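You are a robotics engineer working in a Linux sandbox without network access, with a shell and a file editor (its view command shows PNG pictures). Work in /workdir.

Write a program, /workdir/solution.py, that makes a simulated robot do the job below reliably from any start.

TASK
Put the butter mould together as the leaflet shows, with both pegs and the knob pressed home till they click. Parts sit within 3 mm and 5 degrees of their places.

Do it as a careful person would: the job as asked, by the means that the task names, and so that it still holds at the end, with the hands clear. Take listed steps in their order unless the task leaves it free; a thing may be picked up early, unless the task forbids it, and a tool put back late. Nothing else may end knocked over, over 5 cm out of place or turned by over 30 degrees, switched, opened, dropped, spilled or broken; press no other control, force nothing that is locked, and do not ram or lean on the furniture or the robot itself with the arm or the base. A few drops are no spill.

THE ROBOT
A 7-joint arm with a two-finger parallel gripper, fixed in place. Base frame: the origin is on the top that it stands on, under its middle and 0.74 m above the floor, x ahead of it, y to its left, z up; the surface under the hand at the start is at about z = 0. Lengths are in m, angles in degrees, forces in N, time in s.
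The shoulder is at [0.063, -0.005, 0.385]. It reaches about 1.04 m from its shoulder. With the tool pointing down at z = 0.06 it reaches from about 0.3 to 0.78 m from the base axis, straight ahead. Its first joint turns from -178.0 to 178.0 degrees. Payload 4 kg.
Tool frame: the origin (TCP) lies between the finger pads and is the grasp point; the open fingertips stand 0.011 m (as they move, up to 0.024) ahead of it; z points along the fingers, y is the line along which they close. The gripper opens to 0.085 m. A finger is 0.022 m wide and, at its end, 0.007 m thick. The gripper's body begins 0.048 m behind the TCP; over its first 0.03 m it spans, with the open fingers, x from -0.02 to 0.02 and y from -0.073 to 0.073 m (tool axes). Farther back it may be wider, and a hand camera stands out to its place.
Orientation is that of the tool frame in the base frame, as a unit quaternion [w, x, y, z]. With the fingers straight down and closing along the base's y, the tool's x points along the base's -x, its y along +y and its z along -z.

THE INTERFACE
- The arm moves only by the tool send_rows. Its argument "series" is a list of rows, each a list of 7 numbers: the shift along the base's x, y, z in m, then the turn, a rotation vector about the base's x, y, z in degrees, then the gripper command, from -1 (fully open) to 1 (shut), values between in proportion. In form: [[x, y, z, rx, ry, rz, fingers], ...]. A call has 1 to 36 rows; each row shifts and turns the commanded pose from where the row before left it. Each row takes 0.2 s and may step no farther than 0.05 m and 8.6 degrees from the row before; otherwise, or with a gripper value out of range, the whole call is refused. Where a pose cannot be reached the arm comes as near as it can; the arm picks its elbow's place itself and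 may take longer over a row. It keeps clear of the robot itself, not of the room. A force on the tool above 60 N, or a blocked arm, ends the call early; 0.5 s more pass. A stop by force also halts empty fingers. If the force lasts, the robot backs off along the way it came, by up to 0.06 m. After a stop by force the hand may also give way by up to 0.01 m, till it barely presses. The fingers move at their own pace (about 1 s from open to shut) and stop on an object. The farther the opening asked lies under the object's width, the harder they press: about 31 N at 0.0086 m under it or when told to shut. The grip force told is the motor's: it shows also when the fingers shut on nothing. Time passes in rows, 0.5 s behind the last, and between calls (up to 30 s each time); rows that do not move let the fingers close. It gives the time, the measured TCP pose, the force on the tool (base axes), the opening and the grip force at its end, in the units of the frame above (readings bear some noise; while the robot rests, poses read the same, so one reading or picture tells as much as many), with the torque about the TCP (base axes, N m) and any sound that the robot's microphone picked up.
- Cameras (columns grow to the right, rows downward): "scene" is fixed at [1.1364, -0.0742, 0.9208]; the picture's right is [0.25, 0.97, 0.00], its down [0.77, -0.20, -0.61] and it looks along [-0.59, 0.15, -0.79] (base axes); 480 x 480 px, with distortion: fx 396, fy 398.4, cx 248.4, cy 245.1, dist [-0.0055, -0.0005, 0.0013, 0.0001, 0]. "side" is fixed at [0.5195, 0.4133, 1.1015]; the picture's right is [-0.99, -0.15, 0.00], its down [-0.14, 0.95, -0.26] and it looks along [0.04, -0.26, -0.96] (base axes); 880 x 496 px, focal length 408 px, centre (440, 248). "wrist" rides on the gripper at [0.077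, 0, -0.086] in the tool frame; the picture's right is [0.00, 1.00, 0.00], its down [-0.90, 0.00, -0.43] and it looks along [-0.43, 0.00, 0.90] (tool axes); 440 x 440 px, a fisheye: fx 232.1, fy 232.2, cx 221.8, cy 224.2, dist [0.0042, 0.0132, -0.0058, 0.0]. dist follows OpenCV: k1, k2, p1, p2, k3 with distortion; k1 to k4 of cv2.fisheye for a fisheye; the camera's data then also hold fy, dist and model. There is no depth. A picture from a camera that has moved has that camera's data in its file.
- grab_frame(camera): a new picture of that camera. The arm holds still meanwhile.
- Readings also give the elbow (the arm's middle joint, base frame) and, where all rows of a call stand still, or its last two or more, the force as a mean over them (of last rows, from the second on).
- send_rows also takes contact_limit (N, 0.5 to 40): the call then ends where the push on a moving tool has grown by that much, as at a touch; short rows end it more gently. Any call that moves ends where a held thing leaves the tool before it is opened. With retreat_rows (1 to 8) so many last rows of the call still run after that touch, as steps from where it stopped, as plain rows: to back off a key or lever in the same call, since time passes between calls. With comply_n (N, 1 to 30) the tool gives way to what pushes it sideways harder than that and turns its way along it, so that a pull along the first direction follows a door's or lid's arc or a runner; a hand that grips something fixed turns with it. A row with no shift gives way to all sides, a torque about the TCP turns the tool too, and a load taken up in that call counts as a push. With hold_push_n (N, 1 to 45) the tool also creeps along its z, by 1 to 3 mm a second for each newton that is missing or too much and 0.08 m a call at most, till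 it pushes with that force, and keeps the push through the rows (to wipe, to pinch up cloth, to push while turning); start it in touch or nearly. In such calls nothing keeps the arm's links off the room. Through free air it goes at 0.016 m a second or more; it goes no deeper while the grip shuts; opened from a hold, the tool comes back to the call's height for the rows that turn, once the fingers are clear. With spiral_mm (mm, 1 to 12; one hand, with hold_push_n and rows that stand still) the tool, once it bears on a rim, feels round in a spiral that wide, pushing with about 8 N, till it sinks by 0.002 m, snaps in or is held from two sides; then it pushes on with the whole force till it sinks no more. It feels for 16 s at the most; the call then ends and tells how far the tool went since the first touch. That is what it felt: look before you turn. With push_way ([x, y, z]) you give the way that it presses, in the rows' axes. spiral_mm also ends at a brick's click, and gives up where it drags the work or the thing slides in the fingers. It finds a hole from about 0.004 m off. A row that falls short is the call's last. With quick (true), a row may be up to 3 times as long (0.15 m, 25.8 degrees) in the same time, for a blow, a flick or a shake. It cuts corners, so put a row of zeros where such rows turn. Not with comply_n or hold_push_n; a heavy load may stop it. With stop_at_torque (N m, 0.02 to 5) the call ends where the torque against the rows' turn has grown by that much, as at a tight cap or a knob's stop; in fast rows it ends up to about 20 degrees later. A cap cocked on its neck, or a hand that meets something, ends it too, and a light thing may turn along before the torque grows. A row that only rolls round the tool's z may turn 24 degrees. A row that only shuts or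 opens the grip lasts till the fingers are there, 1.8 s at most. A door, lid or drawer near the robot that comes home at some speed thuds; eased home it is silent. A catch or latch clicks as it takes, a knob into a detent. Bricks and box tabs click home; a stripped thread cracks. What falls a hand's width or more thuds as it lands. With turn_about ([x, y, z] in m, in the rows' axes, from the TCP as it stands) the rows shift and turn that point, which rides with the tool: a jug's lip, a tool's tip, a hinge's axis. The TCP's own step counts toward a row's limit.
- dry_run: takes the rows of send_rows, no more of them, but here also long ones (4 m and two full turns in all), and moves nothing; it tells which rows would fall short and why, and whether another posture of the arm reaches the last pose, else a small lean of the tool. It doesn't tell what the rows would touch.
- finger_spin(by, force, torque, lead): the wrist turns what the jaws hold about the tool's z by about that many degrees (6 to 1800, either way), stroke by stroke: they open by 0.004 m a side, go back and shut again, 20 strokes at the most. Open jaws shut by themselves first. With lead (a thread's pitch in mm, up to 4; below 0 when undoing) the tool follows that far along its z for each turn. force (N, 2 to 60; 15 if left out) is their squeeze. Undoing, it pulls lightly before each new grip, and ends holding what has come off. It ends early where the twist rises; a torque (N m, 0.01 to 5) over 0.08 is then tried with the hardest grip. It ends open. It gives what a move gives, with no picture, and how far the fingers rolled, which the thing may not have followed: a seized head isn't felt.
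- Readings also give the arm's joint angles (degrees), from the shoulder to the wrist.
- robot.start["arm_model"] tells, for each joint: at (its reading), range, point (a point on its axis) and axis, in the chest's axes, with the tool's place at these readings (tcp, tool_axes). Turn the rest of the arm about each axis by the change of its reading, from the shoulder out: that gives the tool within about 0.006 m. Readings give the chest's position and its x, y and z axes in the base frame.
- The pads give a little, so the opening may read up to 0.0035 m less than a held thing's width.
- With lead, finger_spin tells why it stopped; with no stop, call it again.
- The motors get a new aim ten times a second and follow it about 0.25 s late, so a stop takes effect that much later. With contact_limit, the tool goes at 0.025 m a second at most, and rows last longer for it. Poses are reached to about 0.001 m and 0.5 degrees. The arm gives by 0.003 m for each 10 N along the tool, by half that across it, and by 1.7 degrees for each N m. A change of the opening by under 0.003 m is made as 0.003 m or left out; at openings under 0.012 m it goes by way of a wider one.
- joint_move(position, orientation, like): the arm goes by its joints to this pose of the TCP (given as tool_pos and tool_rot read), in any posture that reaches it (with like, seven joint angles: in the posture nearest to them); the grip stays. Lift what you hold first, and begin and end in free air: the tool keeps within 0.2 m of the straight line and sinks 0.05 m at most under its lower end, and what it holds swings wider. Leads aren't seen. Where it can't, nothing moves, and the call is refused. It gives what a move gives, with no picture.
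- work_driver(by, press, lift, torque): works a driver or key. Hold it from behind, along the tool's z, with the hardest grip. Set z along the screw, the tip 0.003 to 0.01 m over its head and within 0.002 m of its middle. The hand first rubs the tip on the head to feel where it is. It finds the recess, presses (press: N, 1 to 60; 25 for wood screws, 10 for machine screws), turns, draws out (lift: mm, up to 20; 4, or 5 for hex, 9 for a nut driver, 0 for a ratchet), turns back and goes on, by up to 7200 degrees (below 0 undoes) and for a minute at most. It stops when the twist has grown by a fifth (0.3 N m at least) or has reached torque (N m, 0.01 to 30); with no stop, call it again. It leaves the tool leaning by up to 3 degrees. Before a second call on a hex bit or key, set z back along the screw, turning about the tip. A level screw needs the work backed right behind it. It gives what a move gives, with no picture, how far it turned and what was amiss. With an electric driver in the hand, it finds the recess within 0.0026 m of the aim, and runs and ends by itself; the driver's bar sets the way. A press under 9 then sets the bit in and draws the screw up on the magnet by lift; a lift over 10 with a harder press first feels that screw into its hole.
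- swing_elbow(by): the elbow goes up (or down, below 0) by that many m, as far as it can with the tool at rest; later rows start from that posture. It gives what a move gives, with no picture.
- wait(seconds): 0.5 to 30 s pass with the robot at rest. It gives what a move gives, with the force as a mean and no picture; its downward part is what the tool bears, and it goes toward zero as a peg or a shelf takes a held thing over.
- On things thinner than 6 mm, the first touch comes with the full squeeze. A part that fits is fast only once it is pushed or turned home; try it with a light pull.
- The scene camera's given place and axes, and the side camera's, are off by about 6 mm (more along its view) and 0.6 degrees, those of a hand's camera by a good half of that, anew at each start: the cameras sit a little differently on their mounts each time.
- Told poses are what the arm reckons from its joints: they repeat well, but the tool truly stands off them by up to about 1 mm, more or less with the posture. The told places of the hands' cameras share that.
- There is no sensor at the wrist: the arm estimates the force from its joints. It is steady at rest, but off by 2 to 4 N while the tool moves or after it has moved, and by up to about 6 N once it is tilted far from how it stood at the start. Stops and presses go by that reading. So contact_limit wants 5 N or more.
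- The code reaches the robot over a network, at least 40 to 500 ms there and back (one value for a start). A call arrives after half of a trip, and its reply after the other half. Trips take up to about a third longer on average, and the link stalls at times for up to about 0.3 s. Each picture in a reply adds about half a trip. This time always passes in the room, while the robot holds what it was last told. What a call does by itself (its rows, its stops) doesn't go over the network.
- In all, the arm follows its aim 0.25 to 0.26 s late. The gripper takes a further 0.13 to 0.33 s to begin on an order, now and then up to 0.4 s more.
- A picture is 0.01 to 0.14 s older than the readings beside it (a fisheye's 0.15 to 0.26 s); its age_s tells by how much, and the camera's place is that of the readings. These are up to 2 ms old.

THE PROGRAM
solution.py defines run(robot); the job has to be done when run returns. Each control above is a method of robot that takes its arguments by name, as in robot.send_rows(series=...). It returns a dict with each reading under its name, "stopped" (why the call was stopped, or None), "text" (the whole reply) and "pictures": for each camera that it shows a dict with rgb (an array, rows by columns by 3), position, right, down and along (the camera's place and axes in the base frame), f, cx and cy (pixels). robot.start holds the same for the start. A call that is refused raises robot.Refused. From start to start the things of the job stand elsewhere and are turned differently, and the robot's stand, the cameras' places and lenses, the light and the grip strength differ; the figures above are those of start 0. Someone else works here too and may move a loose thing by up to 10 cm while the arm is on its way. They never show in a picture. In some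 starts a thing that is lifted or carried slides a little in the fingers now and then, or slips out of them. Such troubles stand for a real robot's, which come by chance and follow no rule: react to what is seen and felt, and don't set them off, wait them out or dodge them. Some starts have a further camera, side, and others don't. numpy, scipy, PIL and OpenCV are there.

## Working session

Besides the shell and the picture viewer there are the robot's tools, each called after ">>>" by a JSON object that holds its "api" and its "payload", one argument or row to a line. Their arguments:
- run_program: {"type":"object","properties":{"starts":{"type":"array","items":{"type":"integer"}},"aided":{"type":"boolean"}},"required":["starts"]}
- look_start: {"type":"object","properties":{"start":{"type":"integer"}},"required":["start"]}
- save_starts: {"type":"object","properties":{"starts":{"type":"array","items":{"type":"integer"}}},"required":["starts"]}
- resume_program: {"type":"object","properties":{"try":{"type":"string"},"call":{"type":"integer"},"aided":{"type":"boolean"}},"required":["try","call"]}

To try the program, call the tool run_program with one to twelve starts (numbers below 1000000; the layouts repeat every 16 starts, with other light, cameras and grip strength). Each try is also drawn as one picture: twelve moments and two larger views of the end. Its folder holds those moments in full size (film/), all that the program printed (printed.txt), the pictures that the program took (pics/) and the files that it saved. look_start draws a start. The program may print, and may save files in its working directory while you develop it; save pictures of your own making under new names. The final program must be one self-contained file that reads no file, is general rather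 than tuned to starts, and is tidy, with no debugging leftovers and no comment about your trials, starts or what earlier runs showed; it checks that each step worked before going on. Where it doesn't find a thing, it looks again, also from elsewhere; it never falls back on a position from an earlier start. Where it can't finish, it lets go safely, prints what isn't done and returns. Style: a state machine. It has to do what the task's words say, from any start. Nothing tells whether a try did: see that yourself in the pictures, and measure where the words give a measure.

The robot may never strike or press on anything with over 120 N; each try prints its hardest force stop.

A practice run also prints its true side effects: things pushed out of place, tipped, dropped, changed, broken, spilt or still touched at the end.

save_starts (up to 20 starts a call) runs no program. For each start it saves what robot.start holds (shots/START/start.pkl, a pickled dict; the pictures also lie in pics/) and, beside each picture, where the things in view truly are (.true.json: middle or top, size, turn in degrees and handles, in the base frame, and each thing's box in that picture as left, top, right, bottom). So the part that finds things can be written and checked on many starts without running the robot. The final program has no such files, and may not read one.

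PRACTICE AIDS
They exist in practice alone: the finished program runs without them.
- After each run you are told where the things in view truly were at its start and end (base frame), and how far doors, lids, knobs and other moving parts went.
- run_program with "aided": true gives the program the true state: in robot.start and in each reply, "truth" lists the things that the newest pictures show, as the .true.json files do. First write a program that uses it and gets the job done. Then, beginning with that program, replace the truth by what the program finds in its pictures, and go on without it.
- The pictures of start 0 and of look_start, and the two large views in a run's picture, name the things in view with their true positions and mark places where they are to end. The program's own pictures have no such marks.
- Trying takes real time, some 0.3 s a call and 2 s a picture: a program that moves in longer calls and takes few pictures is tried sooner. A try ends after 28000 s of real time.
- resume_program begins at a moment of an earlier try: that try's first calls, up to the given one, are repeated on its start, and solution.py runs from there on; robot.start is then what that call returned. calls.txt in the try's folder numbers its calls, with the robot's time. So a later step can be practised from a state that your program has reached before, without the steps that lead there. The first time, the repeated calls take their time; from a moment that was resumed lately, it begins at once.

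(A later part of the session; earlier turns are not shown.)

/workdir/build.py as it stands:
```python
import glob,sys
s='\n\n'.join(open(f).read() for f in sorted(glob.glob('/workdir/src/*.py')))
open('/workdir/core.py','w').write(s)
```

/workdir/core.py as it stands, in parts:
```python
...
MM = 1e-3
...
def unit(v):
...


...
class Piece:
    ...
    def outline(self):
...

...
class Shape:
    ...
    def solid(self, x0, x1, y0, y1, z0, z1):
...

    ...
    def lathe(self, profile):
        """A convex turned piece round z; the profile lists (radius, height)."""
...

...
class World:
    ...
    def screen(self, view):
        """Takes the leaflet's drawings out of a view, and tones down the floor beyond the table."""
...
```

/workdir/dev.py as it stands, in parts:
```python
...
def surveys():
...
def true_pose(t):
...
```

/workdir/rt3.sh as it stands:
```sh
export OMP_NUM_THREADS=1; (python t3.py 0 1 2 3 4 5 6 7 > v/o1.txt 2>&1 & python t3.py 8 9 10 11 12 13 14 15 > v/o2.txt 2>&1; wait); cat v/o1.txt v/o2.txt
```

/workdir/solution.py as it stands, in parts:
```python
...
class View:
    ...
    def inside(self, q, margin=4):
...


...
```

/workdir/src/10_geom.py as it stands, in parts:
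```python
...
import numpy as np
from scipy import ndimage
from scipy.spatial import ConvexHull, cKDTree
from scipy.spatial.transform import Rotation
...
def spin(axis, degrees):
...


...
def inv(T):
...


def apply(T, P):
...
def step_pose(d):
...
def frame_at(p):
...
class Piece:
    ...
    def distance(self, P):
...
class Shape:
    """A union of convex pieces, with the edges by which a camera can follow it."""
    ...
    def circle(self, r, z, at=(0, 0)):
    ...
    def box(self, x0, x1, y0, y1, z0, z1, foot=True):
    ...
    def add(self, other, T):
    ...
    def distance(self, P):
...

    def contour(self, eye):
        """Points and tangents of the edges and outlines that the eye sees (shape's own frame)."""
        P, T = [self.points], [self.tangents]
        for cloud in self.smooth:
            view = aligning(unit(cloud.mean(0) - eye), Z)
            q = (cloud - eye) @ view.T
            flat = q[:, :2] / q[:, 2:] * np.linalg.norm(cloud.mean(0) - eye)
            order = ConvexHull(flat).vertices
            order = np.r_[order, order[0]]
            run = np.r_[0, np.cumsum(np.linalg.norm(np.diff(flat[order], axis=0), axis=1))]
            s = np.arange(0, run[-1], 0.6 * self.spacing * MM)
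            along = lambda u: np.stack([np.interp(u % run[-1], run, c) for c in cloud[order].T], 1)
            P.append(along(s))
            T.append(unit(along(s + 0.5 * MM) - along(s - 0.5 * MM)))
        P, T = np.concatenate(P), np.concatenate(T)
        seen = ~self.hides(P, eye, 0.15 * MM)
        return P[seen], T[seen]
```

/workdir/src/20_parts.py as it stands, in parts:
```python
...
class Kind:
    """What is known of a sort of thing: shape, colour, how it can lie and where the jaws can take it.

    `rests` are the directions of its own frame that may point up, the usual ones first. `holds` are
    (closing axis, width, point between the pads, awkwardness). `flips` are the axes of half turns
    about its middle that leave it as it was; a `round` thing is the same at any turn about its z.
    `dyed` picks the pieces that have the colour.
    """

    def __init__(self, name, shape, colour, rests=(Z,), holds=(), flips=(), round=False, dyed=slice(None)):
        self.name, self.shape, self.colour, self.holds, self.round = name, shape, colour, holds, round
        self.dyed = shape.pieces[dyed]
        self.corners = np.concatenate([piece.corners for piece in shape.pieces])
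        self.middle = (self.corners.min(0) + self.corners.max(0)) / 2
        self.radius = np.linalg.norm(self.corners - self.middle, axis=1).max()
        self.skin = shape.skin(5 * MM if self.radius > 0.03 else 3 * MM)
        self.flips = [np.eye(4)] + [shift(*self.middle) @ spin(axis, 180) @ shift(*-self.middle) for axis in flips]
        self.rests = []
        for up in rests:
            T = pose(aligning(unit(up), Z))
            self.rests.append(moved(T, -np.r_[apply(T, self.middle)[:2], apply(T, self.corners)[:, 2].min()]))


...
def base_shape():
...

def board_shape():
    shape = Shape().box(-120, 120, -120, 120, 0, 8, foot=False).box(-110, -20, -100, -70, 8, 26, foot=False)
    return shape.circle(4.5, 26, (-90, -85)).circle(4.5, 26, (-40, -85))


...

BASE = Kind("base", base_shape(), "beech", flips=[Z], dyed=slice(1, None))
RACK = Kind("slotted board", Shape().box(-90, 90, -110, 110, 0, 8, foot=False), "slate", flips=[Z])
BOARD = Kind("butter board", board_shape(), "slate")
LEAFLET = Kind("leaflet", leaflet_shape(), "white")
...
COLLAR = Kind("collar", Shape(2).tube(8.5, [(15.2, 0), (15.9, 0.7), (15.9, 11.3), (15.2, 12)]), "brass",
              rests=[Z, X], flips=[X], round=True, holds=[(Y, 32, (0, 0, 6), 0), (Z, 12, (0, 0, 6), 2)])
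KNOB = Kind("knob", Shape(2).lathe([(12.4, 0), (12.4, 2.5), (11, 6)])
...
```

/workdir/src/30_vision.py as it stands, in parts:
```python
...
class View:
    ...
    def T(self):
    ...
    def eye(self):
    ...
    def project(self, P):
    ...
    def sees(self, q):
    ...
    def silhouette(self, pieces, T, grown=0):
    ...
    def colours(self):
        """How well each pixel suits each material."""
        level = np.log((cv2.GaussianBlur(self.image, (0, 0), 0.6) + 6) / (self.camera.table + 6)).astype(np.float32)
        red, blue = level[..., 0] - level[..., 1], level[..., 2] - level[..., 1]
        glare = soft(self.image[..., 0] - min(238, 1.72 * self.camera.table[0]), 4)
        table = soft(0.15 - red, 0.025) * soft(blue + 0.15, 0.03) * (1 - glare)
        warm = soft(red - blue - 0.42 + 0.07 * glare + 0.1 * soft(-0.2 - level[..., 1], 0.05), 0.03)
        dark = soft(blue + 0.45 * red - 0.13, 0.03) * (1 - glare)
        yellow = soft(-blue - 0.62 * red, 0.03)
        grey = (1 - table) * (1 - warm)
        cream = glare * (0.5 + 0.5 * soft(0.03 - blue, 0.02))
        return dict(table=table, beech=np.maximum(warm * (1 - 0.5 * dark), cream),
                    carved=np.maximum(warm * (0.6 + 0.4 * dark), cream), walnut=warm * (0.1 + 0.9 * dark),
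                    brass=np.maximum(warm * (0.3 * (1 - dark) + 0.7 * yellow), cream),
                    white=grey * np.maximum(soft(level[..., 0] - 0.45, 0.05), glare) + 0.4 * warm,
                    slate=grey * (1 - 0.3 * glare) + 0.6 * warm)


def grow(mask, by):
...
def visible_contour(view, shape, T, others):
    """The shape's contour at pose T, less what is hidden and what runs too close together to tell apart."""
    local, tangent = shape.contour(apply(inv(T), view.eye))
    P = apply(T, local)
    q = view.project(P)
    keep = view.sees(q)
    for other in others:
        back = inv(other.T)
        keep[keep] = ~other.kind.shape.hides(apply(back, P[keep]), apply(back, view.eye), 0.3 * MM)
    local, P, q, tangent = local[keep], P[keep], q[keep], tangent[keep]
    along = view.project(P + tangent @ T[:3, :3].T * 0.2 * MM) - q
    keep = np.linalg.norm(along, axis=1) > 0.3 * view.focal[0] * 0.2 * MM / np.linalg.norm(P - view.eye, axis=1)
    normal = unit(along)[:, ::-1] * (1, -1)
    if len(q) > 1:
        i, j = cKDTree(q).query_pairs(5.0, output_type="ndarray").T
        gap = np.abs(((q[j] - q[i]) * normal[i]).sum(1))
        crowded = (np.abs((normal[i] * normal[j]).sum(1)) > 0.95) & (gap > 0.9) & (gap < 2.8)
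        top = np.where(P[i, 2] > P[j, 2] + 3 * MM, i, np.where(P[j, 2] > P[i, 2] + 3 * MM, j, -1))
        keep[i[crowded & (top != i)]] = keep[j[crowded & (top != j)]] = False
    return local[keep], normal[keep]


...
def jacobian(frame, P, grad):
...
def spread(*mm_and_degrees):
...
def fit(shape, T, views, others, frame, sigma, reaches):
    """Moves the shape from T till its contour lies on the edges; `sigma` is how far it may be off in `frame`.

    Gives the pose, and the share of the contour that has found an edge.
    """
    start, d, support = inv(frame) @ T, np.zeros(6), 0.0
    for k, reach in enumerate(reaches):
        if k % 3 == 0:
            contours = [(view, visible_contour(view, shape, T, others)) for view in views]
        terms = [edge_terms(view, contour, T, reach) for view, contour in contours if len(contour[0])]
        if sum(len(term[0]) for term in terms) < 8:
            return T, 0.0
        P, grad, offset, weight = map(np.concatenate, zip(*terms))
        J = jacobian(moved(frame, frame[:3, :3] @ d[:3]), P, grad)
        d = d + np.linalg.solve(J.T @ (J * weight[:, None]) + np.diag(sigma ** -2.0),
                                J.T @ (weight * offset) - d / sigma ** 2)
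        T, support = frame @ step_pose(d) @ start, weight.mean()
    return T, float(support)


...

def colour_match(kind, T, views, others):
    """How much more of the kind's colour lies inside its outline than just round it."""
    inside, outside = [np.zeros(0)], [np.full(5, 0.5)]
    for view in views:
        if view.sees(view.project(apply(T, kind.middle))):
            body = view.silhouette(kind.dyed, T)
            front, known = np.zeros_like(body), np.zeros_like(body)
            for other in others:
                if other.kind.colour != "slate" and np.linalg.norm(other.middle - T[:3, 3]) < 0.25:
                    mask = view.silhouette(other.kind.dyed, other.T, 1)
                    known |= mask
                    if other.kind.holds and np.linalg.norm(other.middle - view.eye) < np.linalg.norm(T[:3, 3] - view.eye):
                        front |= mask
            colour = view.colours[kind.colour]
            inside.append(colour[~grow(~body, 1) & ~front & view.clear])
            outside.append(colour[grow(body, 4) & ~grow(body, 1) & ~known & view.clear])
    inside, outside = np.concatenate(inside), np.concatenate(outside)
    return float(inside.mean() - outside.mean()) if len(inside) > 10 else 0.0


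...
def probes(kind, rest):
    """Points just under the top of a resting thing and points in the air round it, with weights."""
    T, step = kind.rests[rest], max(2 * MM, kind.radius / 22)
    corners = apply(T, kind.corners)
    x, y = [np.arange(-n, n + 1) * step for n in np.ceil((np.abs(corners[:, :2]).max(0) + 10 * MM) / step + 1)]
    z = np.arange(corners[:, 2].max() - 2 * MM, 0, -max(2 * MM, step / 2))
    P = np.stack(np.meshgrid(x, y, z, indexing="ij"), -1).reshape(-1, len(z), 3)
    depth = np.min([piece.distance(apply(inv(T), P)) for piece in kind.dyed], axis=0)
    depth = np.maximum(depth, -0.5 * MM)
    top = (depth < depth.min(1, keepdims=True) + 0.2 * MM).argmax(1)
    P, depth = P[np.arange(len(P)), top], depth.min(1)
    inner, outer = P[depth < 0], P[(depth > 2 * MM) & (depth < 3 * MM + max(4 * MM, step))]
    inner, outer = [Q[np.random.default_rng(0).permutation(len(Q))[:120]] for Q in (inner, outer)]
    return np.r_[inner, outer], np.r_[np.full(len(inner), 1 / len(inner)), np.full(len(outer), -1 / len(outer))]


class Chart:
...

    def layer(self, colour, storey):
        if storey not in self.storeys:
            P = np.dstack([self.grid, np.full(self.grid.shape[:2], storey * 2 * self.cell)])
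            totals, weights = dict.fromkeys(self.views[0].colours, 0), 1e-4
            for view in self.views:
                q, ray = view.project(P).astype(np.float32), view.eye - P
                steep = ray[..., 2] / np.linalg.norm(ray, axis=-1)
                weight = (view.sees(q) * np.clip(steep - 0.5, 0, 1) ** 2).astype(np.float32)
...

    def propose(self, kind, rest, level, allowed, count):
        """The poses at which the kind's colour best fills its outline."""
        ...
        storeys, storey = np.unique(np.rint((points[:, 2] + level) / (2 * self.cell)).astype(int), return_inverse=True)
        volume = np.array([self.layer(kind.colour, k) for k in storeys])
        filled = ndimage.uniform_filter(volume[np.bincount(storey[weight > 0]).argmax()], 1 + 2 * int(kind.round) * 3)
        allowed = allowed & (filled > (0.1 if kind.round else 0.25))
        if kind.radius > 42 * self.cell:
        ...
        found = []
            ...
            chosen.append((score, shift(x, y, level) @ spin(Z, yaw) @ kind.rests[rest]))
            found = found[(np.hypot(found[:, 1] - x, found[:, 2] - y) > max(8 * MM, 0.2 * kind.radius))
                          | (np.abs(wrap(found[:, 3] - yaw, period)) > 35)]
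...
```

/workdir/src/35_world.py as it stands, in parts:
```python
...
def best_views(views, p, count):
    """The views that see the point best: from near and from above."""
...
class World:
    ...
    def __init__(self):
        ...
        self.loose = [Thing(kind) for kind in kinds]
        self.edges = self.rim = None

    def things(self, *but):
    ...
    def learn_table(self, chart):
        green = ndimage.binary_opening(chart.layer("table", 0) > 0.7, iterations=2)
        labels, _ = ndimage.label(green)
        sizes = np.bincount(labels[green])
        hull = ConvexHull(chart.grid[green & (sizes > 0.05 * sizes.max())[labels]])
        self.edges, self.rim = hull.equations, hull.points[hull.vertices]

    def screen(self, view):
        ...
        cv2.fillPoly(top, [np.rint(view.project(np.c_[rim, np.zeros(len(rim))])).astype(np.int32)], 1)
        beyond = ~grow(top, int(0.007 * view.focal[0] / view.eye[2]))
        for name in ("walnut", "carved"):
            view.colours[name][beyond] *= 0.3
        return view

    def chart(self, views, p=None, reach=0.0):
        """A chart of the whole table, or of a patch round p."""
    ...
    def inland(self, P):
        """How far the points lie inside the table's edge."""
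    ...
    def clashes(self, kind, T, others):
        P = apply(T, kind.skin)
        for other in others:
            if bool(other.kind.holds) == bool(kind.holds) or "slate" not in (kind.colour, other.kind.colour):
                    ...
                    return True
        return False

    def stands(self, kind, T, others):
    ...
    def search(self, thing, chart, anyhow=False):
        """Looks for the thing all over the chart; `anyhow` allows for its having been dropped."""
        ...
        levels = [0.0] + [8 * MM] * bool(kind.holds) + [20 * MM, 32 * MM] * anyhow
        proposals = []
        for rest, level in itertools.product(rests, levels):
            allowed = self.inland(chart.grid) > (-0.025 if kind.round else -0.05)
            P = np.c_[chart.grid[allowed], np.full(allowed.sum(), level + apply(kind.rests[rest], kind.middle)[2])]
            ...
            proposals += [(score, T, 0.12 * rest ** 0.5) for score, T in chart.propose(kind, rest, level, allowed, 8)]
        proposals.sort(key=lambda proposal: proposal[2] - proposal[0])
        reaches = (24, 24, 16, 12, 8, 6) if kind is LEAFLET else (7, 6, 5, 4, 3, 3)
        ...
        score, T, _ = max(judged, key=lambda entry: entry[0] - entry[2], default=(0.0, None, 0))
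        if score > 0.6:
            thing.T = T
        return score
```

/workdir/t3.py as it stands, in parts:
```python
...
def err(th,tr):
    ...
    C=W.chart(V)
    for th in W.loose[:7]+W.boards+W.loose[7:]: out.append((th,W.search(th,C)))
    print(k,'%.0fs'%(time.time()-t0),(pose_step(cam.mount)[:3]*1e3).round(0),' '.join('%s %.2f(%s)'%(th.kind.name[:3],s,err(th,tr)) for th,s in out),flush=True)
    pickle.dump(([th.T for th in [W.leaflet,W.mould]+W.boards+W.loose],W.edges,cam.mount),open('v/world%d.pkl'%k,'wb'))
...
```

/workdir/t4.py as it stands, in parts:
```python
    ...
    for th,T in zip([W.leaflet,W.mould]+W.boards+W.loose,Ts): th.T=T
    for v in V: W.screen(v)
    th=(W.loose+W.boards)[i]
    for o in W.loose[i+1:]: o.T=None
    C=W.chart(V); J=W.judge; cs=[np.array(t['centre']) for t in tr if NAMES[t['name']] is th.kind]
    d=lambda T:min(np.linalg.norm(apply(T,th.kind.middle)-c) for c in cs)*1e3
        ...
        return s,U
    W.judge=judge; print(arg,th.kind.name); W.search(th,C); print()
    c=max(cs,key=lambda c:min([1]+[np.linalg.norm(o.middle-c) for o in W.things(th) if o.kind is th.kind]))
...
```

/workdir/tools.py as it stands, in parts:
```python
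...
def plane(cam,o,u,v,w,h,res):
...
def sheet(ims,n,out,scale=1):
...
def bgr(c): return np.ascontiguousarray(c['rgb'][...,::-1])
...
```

```bash
cd /workdir; python - <<'EOF'
p='/workdir/src/20_parts.py'; s=open(p).read()
s=s.replace("        self.flips = [np.eye(4)]","        self.flesh = shape.flesh(self.corners.min(0), self.corners.max(0))\n        self.flips = [np.eye(4)]")
s=s.replace('''def board_shape():
    shape = Shape().box(-120, 120, -120, 120, 0, 8, foot=False).box(-110, -20, -100, -70, 8, 26, foot=False)
    return shape.circle(4.5, 26, (-90, -85)).circle(4.5, 26, (-40, -85))
''','''def board_shape():
    return Shape().box(-120, 120, -120, 120, 0, 8, foot=False).add(PEG_HOLDER, np.eye(4))
''')
s=s.replace('''BASE = Kind(''','''PEG_HOLDER = Shape().box(-110, -20, -100, -70, 8, 26, foot=False).circle(4.5, 26, (-90, -85)).circle(4.5, 26, (-40, -85))
BASE = Kind(''')
open(p,'w').write(s)
p='/workdir/src/10_geom.py'; s=open(p).read()
s=s.replace('''    def contour(self, eye):''','''    def flesh(self, low, high):
        """Points spread evenly through the inside."""
        points = np.random.default_rng(0).uniform(low, high, (3000, 3))
        return points[self.distance(points) < 0][:300]

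    def contour(self, eye):''')
s=s.replace("from scipy import ndimage\n","from scipy import linalg, ndimage\n")
open(p,'w').write(s)
p='/workdir/src/30_vision.py'; s=open(p).read()
s=s.replace('''        T, support = frame @ step_pose(d) @ start, weight.mean()
    return T, float(support)
''','''        T = frame @ step_pose(d) @ start
    J = jacobian(frame_at(P.mean(0)), P, grad)[:, :2]
    every = J.T @ J + np.eye(2)
    weakest = linalg.eigvalsh(J.T @ (J * weight[:, None]), every)[0]
    return T, float(weight.mean() + weakest) / 2
''')
s=s.replace("start, d, support = inv(frame) @ T, np.zeros(6), 0.0","start, d = inv(frame) @ T, np.zeros(6)")
s=s.replace("Gives the pose, and the share of the contour that has found an edge.","Gives the pose, and the share of the contour that has found an edge, the worst direction counting half.")
a=s.index("            front, known = "); b=s.index("            outside.append(")
s=s[:a]+'''            known, taken = np.zeros_like(body), np.zeros_like(body)
            for other in others:
                if other.kind.colour != "slate":
                    mask = view.silhouette(other.kind.dyed, other.T, 1)
                    known |= mask
                    taken |= mask & bool(other.kind.holds and kind.holds)
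            colour = view.colours[kind.colour]
            inside.append(np.where(taken, 0.4, colour)[~grow(~body, 1) & view.clear])
'''+s[b:]
open(p,'w').write(s)
p='/workdir/src/35_world.py'; s=open(p).read()
a=s.index("        P = apply(T, kind.skin)\n        for other in others:"); b=s.index("        return False\n")
s=s[:a]+'''        for other in others:
            if bool(other.kind.holds) == bool(kind.holds) or "slate" not in (kind.colour, other.kind.colour):
                theirs = kind.shape.distance(apply(inv(T) @ other.T, other.kind.flesh))
                if np.mean(other.distance(apply(T, kind.flesh)) < 0) > 0.2 or np.mean(theirs < 0) > 0.2:
                    return True
'''+s[b:]
s=s.replace('''        hull = ConvexHull(chart.grid[green & (sizes > 0.05 * sizes.max())[labels]])
        self.edges,''','''        self.widen_table(chart.grid[green & (sizes > 0.05 * sizes.max())[labels]])

    def widen_table(self, points):
        hull = ConvexHull(np.r_[self.rim, points[:, :2]])
        self.edges,''')
s=s.replace("self.edges = self.rim = None","self.edges, self.rim = None, np.zeros((0, 2))")
s=s.replace("(-0.025 if kind.round else -0.05)","(-0.025 if kind.round else 0.012)")
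s=s.replace('''        if score > 0.6:
            thing.T = T
        return score
''','''        if score > (0.95 if kind.holds else 0.6):
            thing.T = T
        return score

    def find_boards(self, chart):
        for board in self.boards:
            if board.T is None:
                self.search(board, chart)
            if board.T is not None:
                self.widen_table(apply(board.T, board.kind.corners))
        board = self.boards[0]
        if board.T is not None:
            def holder_seen(T):
                spot = apply(T, PEG_HOLDER.pieces[0].centre)
                views = best_views(chart.views, spot, 3)
                return fit(PEG_HOLDER, T, views, [], frame_at(spot), spread(1, 1, 0.3, 0.1, 0.1, 0.5), (4, 3, 3))[1]
            board.T = max((board.T @ spin(Z, yaw) for yaw in (0, 90, 180, 270)), key=holder_seen)
''')
open(p,'w').write(s)
p='/workdir/t3.py'; s=open(p).read()
s=s.replace("    for th in W.loose[:7]+W.boards+W.loose[7:]:","    W.find_boards(C); out+=[(b,0) for b in W.boards]\n    for th in W.loose:")
open(p,'w').write(s)
EOF
python build.py; sh rt3.sh; python -c "
from dev import *
import tools
S=surveys(); o=S[6][1]; T=true_pose([t for t in S[6][2] if t['name']=='butter board'][0])
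ims=[tools.plane(o[i][1],apply(T,[0,.07,.016]),T[:3,0],-T[:3,1],.26,.12,.0004) for i in (2,3,4)]
o=S[0][1]; T=true_pose([t for t in S[0][2] if t['name']=='butter board'][0])
ims+=[tools.plane(o[i][1],apply(T,[0,.07,.016]),T[:3,0],-T[:3,1],.26,.12,.0004) for i in (3,)]
tools.sheet(ims,2,'v/a.jpg')"
```

```text
0 23s [-3.  2. -3.] lea 1.16(4,1) bas 0.93(1,-0) but 0.00(1,0) slo 0.00(2,0) yok 1.61(1,-0) lon 1.53(1,0) lon 1.46(1,0) sho 1.61(0,0) sho 1.61(1,0) plu 1.63(2,0) car 1.30(3,-1) kno 1.56(2,2) col 1.19(1,-6) peg 1.61(2,3) peg 1.41(1,3)
1 27s [-3. -0. -1.] lea 1.25(1,-1) bas 1.04(3,1) but 0.00(2,0) slo 0.00(4,0) yok 1.46(3,0) lon 1.43(3,0) lon 1.38(3,-0) sho 1.48(3,0) sho 0.39(NONE) plu 1.37(1,1) car 1.38(13,0) kno 1.34(5,6) col 1.32(4,15) peg 1.24(3,-5) peg 0.50(NONE)
2 21s [ 2.  1. -4.] lea 1.21(3,0) bas 1.07(0,-0) but 0.00(2,1) slo 0.00(1,0) yok 1.72(1,0) lon 1.62(1,0) lon 1.57(1,0) sho 1.75(1,0) sho 1.71(1,-0) plu 1.67(2,-0) car 1.34(6,1) kno 1.63(1,2) col 1.47(1,8) peg 1.62(0,-1) peg 1.60(1,-0)
3 28s [ 1. -1. -8.] lea 1.05(8,0) bas 0.66(18,1) but 0.00(3,1) slo 0.00(5,1) yok 1.44(5,0) lon 1.37(4,0) lon 1.37(4,0) sho 1.46(5,0) sho 1.47(5,0) plu 1.43(5,1) car 1.14(11,1) kno 1.41(5,11) col 1.20(5,14) peg 1.31(6,-3) peg 0.43(NONE)
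4 29s [2. 1. 5.] lea 1.32(5,-1) bas 0.99(1,-0) but 0.00(1,0) slo 0.00(2,0) yok 1.62(1,0) lon 1.56(2,0) lon 1.45(2,-0) sho 0.44(NONE) sho 0.44(NONE) plu 1.67(1,0) car 1.24(2,0) kno 1.65(1,1) col 1.53(1,12) peg 1.71(2,2) peg 1.46(1,-1)
5 23s [ 1.  2. -1.] lea 1.24(5,0) bas 1.02(2,1) but 0.00(2,0) slo 0.00(4,1) yok 1.69(2,0) lon 1.54(4,0) lon 1.42(3,1) sho 1.38(4,0) sho 1.01(5,8) plu 1.53(2,0) car 1.21(4,1) kno 1.56(2,1) col 1.36(3,9) peg 1.51(2,2) peg 1.36(3,-1)
6 22s [1. 3. 0.] lea 1.37(4,-0) bas 1.14(2,0) but 0.00(2,0) slo 0.00(2,-0) yok 1.62(2,0) lon 1.57(2,-0) lon 1.47(2,-0) sho 1.65(2,-0) sho 1.63(2,-0) plu 1.59(1,0) car 1.36(6,-0) kno 1.71(1,2) col 1.32(2,-13) peg 1.63(1,-1) peg 1.52(2,-1)
7 19s [ 1. -0. -3.] lea 1.26(3,1) bas 1.13(2,0) but 0.00(4,0) slo 0.00(3,1) yok 1.61(3,0) lon 1.48(2,0) lon 1.40(2,0) sho 1.57(3,0) sho 1.48(3,0) plu 1.65(5,1) car 1.35(3,1) kno 1.59(4,2) col 1.40(4,2) peg 1.27(5,-4) peg 1.22(8,14)
8 23s [-2. -0.  1.] lea 1.31(1,1) bas 1.14(4,0) but 0.00(605,176) slo 0.00(NONE) yok 1.68(4,0) lon 1.51(5,1) lon 1.43(5,0) sho 1.69(6,1) sho 1.58(6,1) plu 1.62(4,1) car 1.34(5,-0) kno 1.61(4,5) col 1.46(5,2) peg 1.32(6,-4) peg 0.00(NONE)
9 24s [ 1.  1. -6.] lea 1.31(9,1) bas 1.00(5,0) but 0.00(5,0) slo 0.00(6,0) yok 1.57(4,1) lon 1.37(6,1) lon 1.35(6,1) sho 1.66(8,1) sho 1.55(7,0) plu 1.68(5,0) car 1.37(5,1) kno 1.48(6,9) col 0.95(NONE) peg 1.44(6,1) peg 1.29(7,6)
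10 26s [-1. -0. -0.] lea 1.24(1,-0) bas 1.07(2,1) but 0.00(4,-0) slo 0.00(4,0) yok 1.45(3,0) lon 1.44(4,0) lon 1.37(3,-0) sho 1.58(3,-0) sho 1.52(4,0) plu 1.51(5,0) car 1.35(11,0) kno 1.45(3,2) col 1.28(4,5) peg 1.30(4,5) peg 0.00(NONE)
11 28s [-0.  3. -3.] lea 1.27(4,-0) bas 1.06(1,-0) but 0.00(1,0) slo 0.00(2,0) yok 1.65(1,-0) lon 1.48(1,0) lon 1.45(2,0) sho 1.49(1,0) sho 1.57(1,1) plu 1.68(2,-0) car 1.20(4,1) kno 1.52(1,5) col 1.33(1,8) peg 1.59(2,2) peg 1.44(2,-3)
12 28s [ 1.  3. -4.] lea 1.34(6,-0) bas 0.93(1,0) but 0.00(1,0) slo 0.00(2,1) yok 1.53(1,-0) lon 1.42(2,0) lon 1.38(1,0) sho 1.48(1,0) sho 1.48(1,0) plu 1.67(1,0) car 1.25(3,1) kno 1.64(2,5) col 1.48(1,5) peg 1.38(3,-3) peg 1.33(3,-5)
13 34s [-1.  2. -5.] lea 0.71(148,75) bas 1.06(1,0) but 0.00(1,0) slo 0.00(4,1) yok 1.57(2,0) lon 1.47(2,1) lon 1.46(2,1) sho 1.64(2,0) sho 1.51(2,1) plu 1.67(1,0) car 1.34(4,0) kno 1.57(3,4) col 1.64(2,7) peg 1.56(2,0) peg 1.33(2,0)
14 20s [-1.  2. -4.] lea 1.08(4,0) bas 0.92(3,1) but 0.00(4,0) slo 0.00(4,0) yok 1.63(3,0) lon 1.39(5,-0) lon 1.21(5,0) sho 0.31(NONE) sho 0.31(NONE) plu 1.42(5,1) car 1.26(6,0) kno 1.53(4,4) col 1.11(3,-1) peg 0.97(9,2) peg 0.83(NONE)
15 19s [1. 3. 2.] lea 1.20(4,-0) bas 1.08(1,0) but 0.00(3,-1) slo 0.00(3,1) yok 1.63(1,0) lon 1.40(2,0) lon 1.38(2,0) sho 1.65(2,0) sho 1.46(2,0) plu 1.70(3,-0) car 1.34(4,0) kno 1.26(3,-88) col 1.44(3,4) peg 1.55(2,1) peg 1.50(2,1)
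```

View /workdir/v/a.jpg

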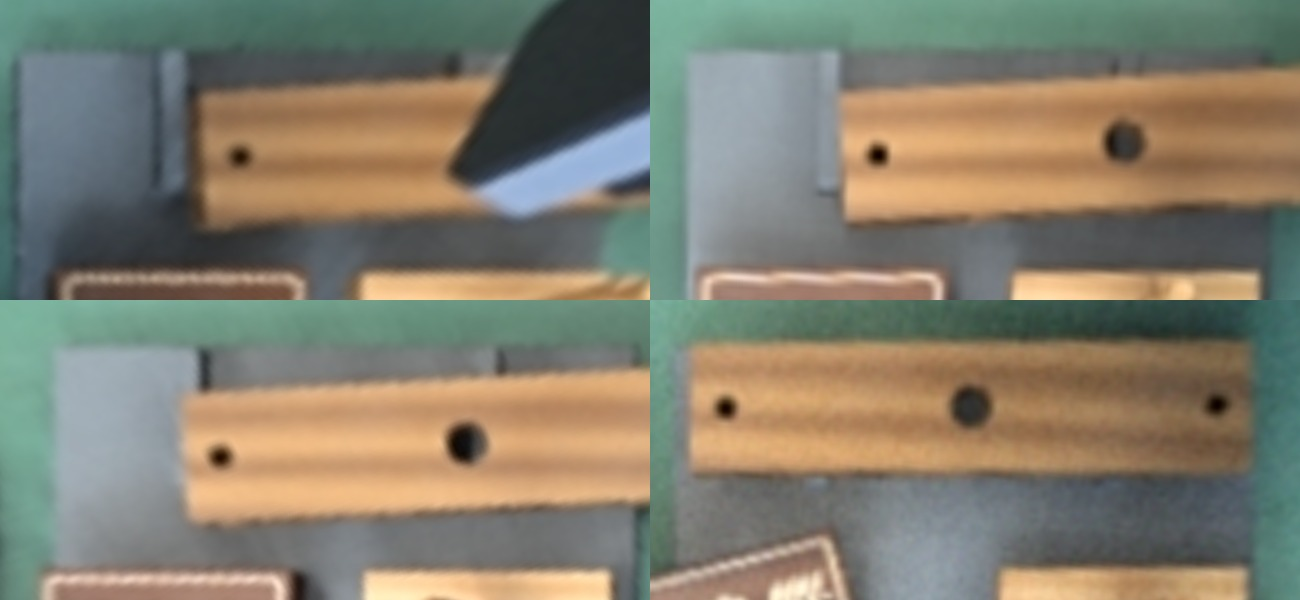

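```bash
cd /workdir; python - <<'EOF'
p='/workdir/src/20_parts.py'; s=open(p).read()
s=s.replace('''    return Shape().box(-120, 120, -120, 120, 0, 8, foot=False).add(PEG_HOLDER, np.eye(4))
''','''    shape = Shape().box(-120, 120, -120, 120, 0, 8, foot=False).add(PEG_HOLDER, np.eye(4))
    return shape.solid(-65, -55, 54, 118, 8, 16).solid(55, 65, 54, 118, 8, 16)
''')
s=s.replace('board_shape(), "slate")','board_shape(), "slate", dyed=slice(1))')
open(p,'w').write(s)
p='/workdir/t4.py'; s=open(p).read()
s=s.replace("    for v in V: W.screen(v)\n","    for v in V: W.screen(v)\n    for b in W.boards:\n        if b.T is not None: W.widen_table(apply(b.T,b.kind.corners))\n")
s=s.replace("    W.judge=judge;","""    P0=C.propose
    def prop(kind,rest,level,allowed,count):
        r=P0(kind,rest,level,allowed,count); ij=[np.unravel_index(np.linalg.norm(C.grid-c[:2],axis=-1).argmin(),allowed.shape) for c in cs]
        print('  r',rest,level,[bool(allowed[x]) for x in ij],' '.join('%.2f@%.0f'%(s,d(T)) for s,T in r)); return r
    C.propose=prop
    W.judge=judge;""")
open(p,'w').write(s)
EOF
python build.py; python t4.py 4:3 1:4 3:10 1:10 8:10 9:8
```

```text
4:3 short end
  r 0 0.0 [True, True] 0.75@464 0.73@478 0.73@448 0.69@488 0.68@436 0.67@501 0.64@426 0.60@512
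  r 0 0.008 [True, True] 0.74@462 0.72@452 0.71@439 0.70@479 0.65@430 0.65@490 0.63@420 0.61@500
................
1:4 short end
  r 0 0.0 [False, True] 0.68@453 0.65@514 0.64@466 0.63@483 0.63@500 0.60@443 0.60@524 0.55@434
  r 0 0.008 [False, True] 0.67@454 0.66@444 0.64@506 0.63@464 0.62@474 0.61@495 0.60@431 0.60@485
................
3:10 peg
  r 0 0.0 [True, True] 0.63@9 0.48@27 0.47@268 0.46@16 0.46@12 0.45@27 0.43@276 0.43@25
  r 0 0.008 [False, True] 0.48@28 0.48@13 0.45@26 0.44@28 0.43@21 0.41@4 0.38@242 0.38@27
  r 1 0.0 [False, True] 0.33@70 0.31@64 0.30@46 0.29@88 0.29@69 0.28@38 0.28@37 0.26@51
  r 1 0.008 [True, True] 0.33@70 0.30@69 0.30@251 0.29@86 0.29@81 0.28@20 0.28@39 0.28@70
  r 2 0.0 [False, True] 0.42@19 0.36@64 0.36@74 0.32@43 0.31@35 0.31@91 0.30@40 0.29@51
  r 2 0.008 [True, True] 0.54@22 0.43@253 0.36@16 0.35@69 0.34@75 0.33@15 0.32@91 0.30@44
   from 9 to 5 tilt 89 score 0.00 col 0.33 z 4 True
   from 28 to 30 tilt 82 score 0.00 col 0.27 z 10 True
   from 27 to 27 tilt 79 score 0.00 col 0.27 z 2 True
   from 13 to 16 tilt 89 score 0.00 col 0.22 z 10 True
.   from 16 to 16 tilt 77 score 0.00 col 0.24 z 2 True
   from 12 to 14 tilt 93 score 0.43 col 0.30 z -1 False
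   from 27 to 29 tilt 79 score 0.00 col 0.25 z 2 True
   from 26 to 25 tilt 91 score 0.00 col 0.21 z 7 True
   from 28 to 29 tilt 90 score 0.00 col 0.24 z 10 True
   from 21 to 23 tilt 75 score 0.00 col 0.23 z 7 True
.   from 25 to 27 tilt 88 score 0.00 col 0.24 z 2 True
   from 4 to 9 tilt 87 score 0.00 col 0.25 z 9 True
.   from 27 to 29 tilt 80 score 0.00 col 0.22 z 9 True

1:10 peg
  r 0 0.0 [True, True] 0.52@8 0.41@92 0.41@11 0.40@24 0.40@75 0.39@25 0.38@474 0.38@27
  r 0 0.008 [True, False] 0.43@9 0.42@95 0.41@26 0.40@136 0.40@15 0.40@27 0.40@86 0.40@18
  r 1 0.0 [True, False] 0.43@125 0.38@85 0.37@103 0.36@112 0.36@120 0.36@74 0.35@97 0.34@67
  r 1 0.008 [True, True] 0.44@122 0.39@125 0.38@89 0.36@75 0.35@103 0.35@113 0.35@109 0.34@93
  r 2 0.0 [True, False] 0.45@127 0.44@17 0.40@102 0.39@121 0.37@103 0.36@116 0.36@65 0.35@105
  r 2 0.008 [True, True] 0.54@19 0.47@129 0.40@122 0.38@86 0.38@99 0.37@103 0.36@88 0.36@26
   from 8 to 5 tilt 79 score 0.00 col 0.40 z 4 True
   from 9 to 10 tilt 91 score 0.00 col 0.27 z 8 True
.   from 26 to 26 tilt 81 score 0.00 col 0.27 z 9 True
.   from 11 to 11 tilt 95 score 0.00 col 0.26 z 0 True
   from 24 to 26 tilt 76 score 0.00 col 0.30 z 0 True
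.   from 15 to 17 tilt 94 score 0.00 col 0.26 z 7 True
   from 27 to 27 tilt 82 score 0.00 col 0.28 z 9 True
..   from 18 to 16 tilt 87 score 0.00 col 0.27 z 6 True
   from 25 to 25 tilt 83 score 0.00 col 0.26 z 2 True
.   from 27 to 28 tilt 90 score 0.00 col 0.27 z 1 True

8:10 peg
  r 0 0.0 [False, True] 0.44@127 0.44@155 0.43@159 0.42@168 0.42@146 0.42@132 0.41@142 0.41@141
  r 0 0.008 [True, True] 0.43@153 0.43@140 0.42@144 0.42@161 0.41@173 0.41@8 0.38@139 0.38@172
  r 1 0.0 [True, True] 0.25@450 0.21@556 0.19@495 0.18@534 0.17@457 0.17@469 0.16@518 0.16@407
  r 1 0.008 [True, True] 0.38@149 0.35@124 0.34@125 0.32@145 0.32@94 0.30@99 0.30@120 0.29@115
  r 2 0.0 [True, True] 0.40@18 0.24@17 0.23@16 0.20@465 0.20@450 0.19@442 0.18@24 0.18@23
  r 2 0.008 [True, True] 0.36@120 0.36@133 0.35@160 0.35@92 0.34@128 0.34@94 0.33@127 0.32@102
.............   from 8 to 6 tilt 94 score 0.00 col 0.39 z 2 True
..
9:8 collar
  r 0 0.0 [True] 0.42@9 0.19@338 0.19@218 0.17@16 0.17@216 0.16@219 0.16@216 0.16@221
  r 0 0.008 [True] 0.38@6 0.30@196 0.26@199 0.20@262 0.20@197 0.18@262 0.17@188 0.16@190
  r 1 0.0 [True] 0.45@197 0.43@7 0.41@6 0.41@6 0.41@261 0.40@9 0.40@201 0.40@136
  r 1 0.008 [True] 0.40@137 0.39@144 0.39@130 0.38@86 0.38@151 0.38@123 0.38@82 0.37@79
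   from 9 to 9 tilt 7 score 0.88 col 0.55 z -1 False
   from 6 to 6 tilt 1 score 0.95 col 0.57 z 8 False
.   from 7 to 7 tilt 79 score 0.83 col 0.49 z -0 False
.   from 6 to 6 tilt 87 score 0.99 col 0.61 z -3 False
   from 6 to 7 tilt 109 score 0.90 col 0.51 z 2 False
.   from 9 to 10 tilt 93 score 0.91 col 0.55 z 1 False
.......
```

View /workdir/v/a.jpg

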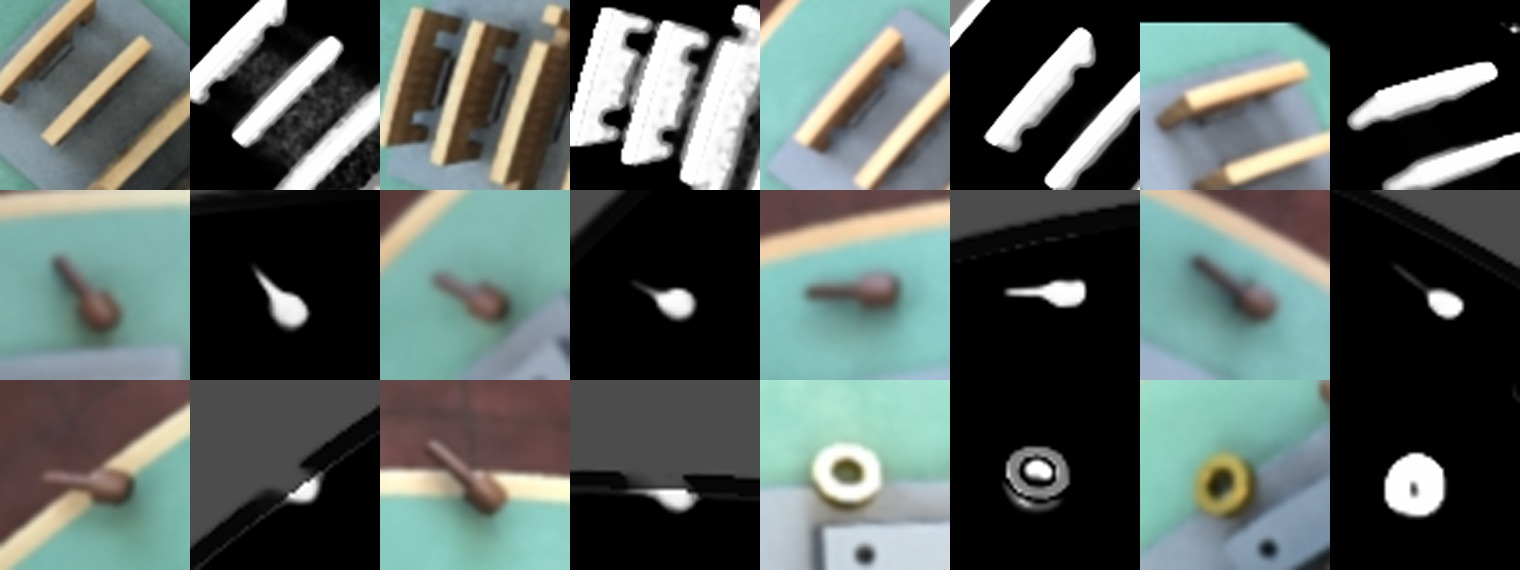

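```bash
cd /workdir; python - <<'EOF'
p='/workdir/src/20_parts.py'; s=open(p).read()
s=s.replace("dyed=slice(None)):","dyed=None):").replace("self.dyed = shape.pieces[dyed]","self.dyed = (dyed or shape).pieces")
s=s.replace("dyed=slice(1, None))","dyed=Shape().solid(-110, 110, -55, 55, 19, 32))").replace("dyed=slice(1))","dyed=Shape().solid(-120, 120, -120, 120, 0, 8))")
s=s.replace("`dyed` picks the pieces that have the colour.","`dyed` is the body that shows the colour, where that is not the whole shape.")
s=s.replace("rests=[Z, X], flips=[X], round=True, holds=[(Y, 32, (0, 0, 6), 0), (Z, 12, (0, 0, 6), 2)])","rests=[Z, (0.42, 0, 1), X], flips=[X], round=True, dyed=Shape().lathe([(15.9, 0), (15.9, 12)]),\n              holds=[(Y, 32, (0, 0, 6), 0), (Z, 12, (0, 0, 6), 2)])")
open(p,'w').write(s)
p='/workdir/src/30_vision.py'; s=open(p).read()
s=s.replace("0.7 * yellow), cream)","0.7 * yellow), 0.9 * glare)")
s=s.replace("def propose(self, kind, rest, level, allowed, count):","def propose(self, kind, rest, level, allowed, taken, count):")
s=s.replace("        volume = np.array([self.layer(kind.colour, k) for k in storeys])\n","        volume = np.array([self.layer(kind.colour, k) for k in storeys])\n        volume[:, taken] *= 0.2\n")
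open(p,'w').write(s)
p='/workdir/src/35_world.py'; s=open(p).read()
a=s.index("        beyond = ~grow(top"); b=s.index("        return view\n")
s=s[:a]+'''        beyond = ndimage.distance_transform_edt(top == 0) * view.eye[2] / view.focal[0]
        for name in ("walnut", "carved"):
            view.colours[name] *= np.interp(beyond, (7 * MM, 16 * MM), (1, 0.3)).astype(np.float32)
'''+s[b:]
a=s.index("        proposals = []\n"); b=s.index("        proposals.sort(")
s=s[:a]+'''        taken = np.zeros(chart.grid.shape[:2], np.uint8)
        for other in self.things():
            if other.kind.holds or other.kind.colour != "slate" and kind.colour in ("beech", "carved"):
                for piece in other.kind.dyed:
                    cells = np.rint((apply(other.T, piece.corners)[:, :2] - chart.grid[0, 0]) / chart.cell)
                    cv2.fillConvexPoly(taken, cv2.convexHull(cells[:, ::-1].astype(np.int32)), 1)
        taken = grow(taken, 1) & (kind.colour != "slate")
        allowed = self.inland(chart.grid) > (-0.025 if kind.round else 0.012)
        proposals = [(score, T, 0.1 * rest ** 0.5) for rest, level in itertools.product(rests, levels)
                     for score, T in chart.propose(kind, rest, level, allowed, taken, 8)]
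'''+s[b:]
open(p,'w').write(s)
p='/workdir/t4.py'; s=open(p).read()
s=s.replace("allowed,count)","allowed,taken,count)"); open(p,'w').write(s)
p='/workdir/t3.py'; s=open(p).read()
s=s.replace("' '.join('%s %.2f(%s)'%(th.kind.name[:3],s,err(th,tr)) for th,s in out)","' '.join('%s %.2f(%s)'%(th.kind.name[:3],s,err(th,tr)) for th,s in out if th.T is None or 0<s<1.2 or max(abs(float(x)) for x in err(th,tr).split(','))>8)"); open(p,'w').write(s)
EOF
python build.py; sh rt3.sh
```

```text
0 27s [-3.  2. -3.] lea 1.16(4,1) bas 0.87(1,-0)
1 25s [-3. -0. -1.] bas 0.97(3,1) sho 0.39(NONE) car 1.38(13,0) col 1.27(4,15) peg 1.04(4,-6)
2 25s [ 2.  1. -4.] bas 0.99(0,-0)
3 28s [ 1. -1. -8.] lea 1.05(8,0) bas 0.66(18,1) car 1.14(11,1) kno 1.41(5,11) col 1.22(5,16) peg 1.01(6,-3)
4 26s [2. 1. 5.] bas 0.87(1,-0) sho 0.44(NONE) sho 0.44(NONE) col 1.48(1,12)
5 23s [ 1.  2. -1.] bas 0.96(2,1) sho 1.01(5,8) col 1.42(3,12)
6 26s [1. 3. 0.] bas 1.07(2,0) col 1.36(2,-14)
7 28s [ 1. -0. -3.] bas 1.05(2,0) peg 1.22(8,14)
8 27s [-2. -0.  1.] bas 1.07(4,0) but 0.00(605,176) slo 0.00(NONE) peg 0.96(7,-10)
9 25s [ 1.  1. -6.] lea 1.31(9,1) bas 0.96(5,0) kno 1.47(6,9)
10 27s [-1. -0. -0.] bas 1.00(2,1) car 1.35(11,0) peg 0.74(NONE)
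11 29s [-0.  3. -3.] bas 0.99(1,-0) car 1.20(4,1)
12 27s [ 1.  3. -4.] bas 0.86(1,0)
13 32s [-1.  2. -5.] lea 0.71(148,75) bas 1.01(1,0)
14 26s [-1.  2. -4.] lea 1.08(4,0) bas 0.85(3,1) sho 0.31(NONE) sho 0.31(NONE) col 1.17(3,-1) peg 0.97(9,2) peg 0.71(NONE)
15 26s [1. 3. 2.] lea 1.20(4,-0) bas 1.00(1,0) kno 1.26(3,-88)
```

```bash
cd /workdir; python - <<'EOF'
p='/workdir/src/30_vision.py'; s=open(p).read()
a=s.index("    def layer(self, colour, storey):"); b=s.index("        filled = ")
s=s[:a]+'''    def layer(self, images, storey):
        """The agreement of the images, one for each view, at the height of a storey."""
        if storey not in self.storeys:
            P = np.dstack([self.grid, np.full(self.grid.shape[:2], storey * 2 * self.cell)])
            pixels = [view.project(P).astype(np.float32) for view in self.views]
            weights = np.array([view.sees(q) * np.clip(unit(view.eye - P)[..., 2] - 0.5, 0, 1) ** 2
                                for view, q in zip(self.views, pixels)], np.float32)
            self.storeys[storey] = list(zip(pixels, weights / (weights.sum(0) + 1e-4)))
        return sum(weight * cv2.remap(np.sqrt(image), q, None, cv2.INTER_LINEAR)
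                   for image, (q, weight) in zip(images, self.storeys[storey])) ** 2

    def propose(self, kind, rest, level, images, allowed, count):
        """The poses at which the images best fill the kind's outline."""
        points, weight = probes(kind, rest)
        storeys, storey = np.unique(np.rint((points[:, 2] + level) / (2 * self.cell)).astype(int), return_inverse=True)
        volume = np.array([self.layer(images, k) for k in storeys])
'''+s[b:]
s=s.replace('''    inner, outer = [Q[np.random.default_rng(0).permutation(len(Q))[:120]] for Q in (inner, outer)]
''','''    inner, outer = [Q[np.random.default_rng(0).permutation(len(Q))[:100]] for Q in (inner, outer)]
    if kind.holds:
        inner = np.r_[inner, apply(T, kind.flesh[:len(inner) // 2])]
''')
s=s.replace('"""Points just under the top of a resting thing and points','"""Points in a resting thing, most just under its top, and points')
s=s.replace("return dict(table=table, beech=","return dict(table=table, wood=warm, beech=")
s=s.replace("max(8 * MM, 0.2 * kind.radius)","max(8 * MM, 0.3 * kind.radius)")
s=s.replace('''            known, taken = np.zeros_like(body), np.zeros_like(body)
            for other in others:
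                if other.kind.colour != "slate":
                    mask = view.silhouette(other.kind.dyed, other.T, 1)
                    known |= mask
                    taken |= mask & bool(other.kind.holds and kind.holds)
            colour = view.colours[kind.colour]
            inside.append(np.where(taken, 0.4, colour)[~grow(~body, 1) & view.clear])
            outside.append(colour[grow(body, 4) & ~grow(body, 1) & ~known & view.clear])
''','''            colour = unexplained(view, kind, others)
            inside.append(colour[~grow(~body, 1) & view.clear])
            outside.append(colour[grow(body, 4) & ~grow(body, 1) & view.clear])
''')
s=s.replace('''def colour_match(''','''def unexplained(view, kind, others):
    """The view's map of the kind's colour, toned down where other things account for it."""
    colour = view.colours[kind.colour].copy()
    for other in others:
        if other.kind.holds or other.kind.colour == "wood" and not kind.round or other.kind.colour == kind.colour:
            mask = view.silhouette(other.kind.shape.pieces, other.T, 1)
            colour[mask] = np.minimum(colour[mask], 0.3 if kind.colour != "slate" else 0.5)
    return colour


def colour_match(''')
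open(p,'w').write(s)
p='/workdir/src/35_world.py'; s=open(p).read()
a=s.index("        taken = np.zeros"); b=s.index("        allowed = self.inland")
s=s[:a]+'''        images = [unexplained(view, kind, self.things()) for view in chart.views]
'''+s[b:]
s=s.replace("level, allowed, taken, 8)","level, images, allowed, 8)")
s=s.replace('''ndimage.binary_opening(chart.layer("table", 0) > 0.7, iterations=2)''','''chart.layer([view.colours["table"] for view in chart.views], 0) > 0.7
        green = ndimage.binary_opening(green, iterations=2)''')
open(p,'w').write(s)
p='/workdir/src/20_parts.py'; s=open(p).read()
s=s.replace('base_shape(), "beech"','base_shape(), "wood"'); open(p,'w').write(s)
p='/workdir/t4.py'; s=open(p).read()
s=s.replace("allowed,taken,count)","images,allowed,count)"); open(p,'w').write(s)
EOF
python build.py; sh rt3.sh;  python -m cProfile -s tottime t3.py 0 | head -22 | cut -c1-150
```

```text
0 31s [-3.  2. -3.] lea 1.14(3,1) bas 1.11(1,-0)
1 25s [-3. -0. -1.] car 1.38(13,0) col 1.27(4,15) peg 1.06(4,-6)
2 32s [ 2.  1. -4.] bas 1.19(0,-0)
3 33s [ 2. -2. -7.] lea 1.05(8,0) bas 1.19(1,0) car 1.09(3,-0) col 1.22(3,14) peg 1.03(3,-2)
4 28s [2. 1. 5.] bas 1.07(1,-0) col 1.48(2,9)
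5 22s [ 1.  2. -1.] col 1.42(3,13)
6 21s [1. 3. 0.] col 1.36(2,-14)
7 27s [ 1. -0. -3.] lea 1.01(1,1) peg 1.25(7,11)
8 28s [-2. -0.  1.] peg 0.97(6,6)
9 29s [ 1.  1. -6.] lea 1.29(10,0) bas 1.16(5,0) kno 1.47(6,9)
10 32s [-1. -0. -0.] bas 1.14(2,1) car 1.35(11,0) peg 0.73(NONE)
11 34s [-0.  3. -3.] lea 0.78(18,-1) bas 1.20(1,-0) car 1.20(4,1)
12 31s [ 1.  3. -4.] bas 1.09(1,0)
13 30s [-1.  2. -5.] lea 0.71(148,75)
14 21s [-1.  2. -4.] lea 1.05(5,-0) bas 1.07(3,1) col 1.18(3,-1) peg 0.93(NONE) peg 0.93(NONE)
15 27s [1. 3. 2.] lea 0.79(7,-3) kno 1.25(3,-88)
0 26s [-3.  2. -3.] lea 1.14(3,1) bas 1.11(1,-0)
         4075425 function calls (4058762 primitive calls) in 26.967 seconds

   Ordered by: internal time

   ncalls  tottime  percall  cumtime  percall filename:lineno(function)
       42    6.717    0.160   15.680    0.373 core.py:650(propose)
     1093    3.136    0.003    3.136    0.003 {method 'take' of 'numpy.ndarray' objects}
    12708    2.436    0.000    2.436    0.000 {remap}
   150403    1.995    0.000    1.995    0.000 {method 'reduce' of 'numpy.ufunc' objects}
    26548    1.649    0.000    3.123    0.000 core.py:435(project)
     3678    0.770    0.000    2.890    0.001 core.py:510(find_edges)
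    51189    0.644    0.000    0.658    0.000 core.py:45(apply)
    17444    0.617    0.000    1.312    0.000 core.py:129(hides)
     1304    0.552    0.000    3.073    0.002 core.py:488(visible_contour)
    14712    0.406    0.000    1.207    0.000 core.py:515(<genexpr>)
     1953    0.370    0.000    2.287    0.001 core.py:647(<genexpr>)
       15    0.306    0.020    0.452    0.030 core.py:745(inland)
     3782    0.303    0.000    0.303    0.000 {dilate}
    39404    0.271    0.000    1.165    0.000 _linalg.py:2623(norm)
    32893    0.269    0.000    0.298    0.000 shape_base.py:380(stack)
      279    0.264    0.001    5.247    0.019 core.py:639(layer)
```

```bash
cd /workdir; python -c "
from dev import *
import tools
S=surveys(); ims=[]
def box(im,cam,x0,x1,y0,y1,z0,z1,sc,off):
    sh=Shape(6).box(x0,x1,y0,y1,z0,z1)
    for p in (tools.project(cam,sh.points)+.5-off)*sc: cv2.circle(im,(int(p[0]),int(p[1])),1,(0,0,255),-1)
for k in (0,13):
  for cam,(x,y,w,h,sc) in ((S[k][0]['pictures']['scene'],(90,0,220,200,2.3)),(S[k][0]['pictures']['side'],(480,0,280,255,1.8)),(S[k][1][5][1],(60,200,240,218,2.1))):
    im=cv2.resize((255*(tools.bgr(cam)[y:y+h,x:x+w]/255.)**.7).astype(np.uint8),None,fx=sc,fy=sc,interpolation=cv2.INTER_CUBIC)
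    box(im,cam,-90,100,-110,190,0,70,sc,np.array([x,y])); box(im,cam,-30,30,110,170,70,600,sc,np.array([x,y])); ims.append(im)
tools.sheet(ims,3,'v/a.jpg')"
```

```text
(no output)
```

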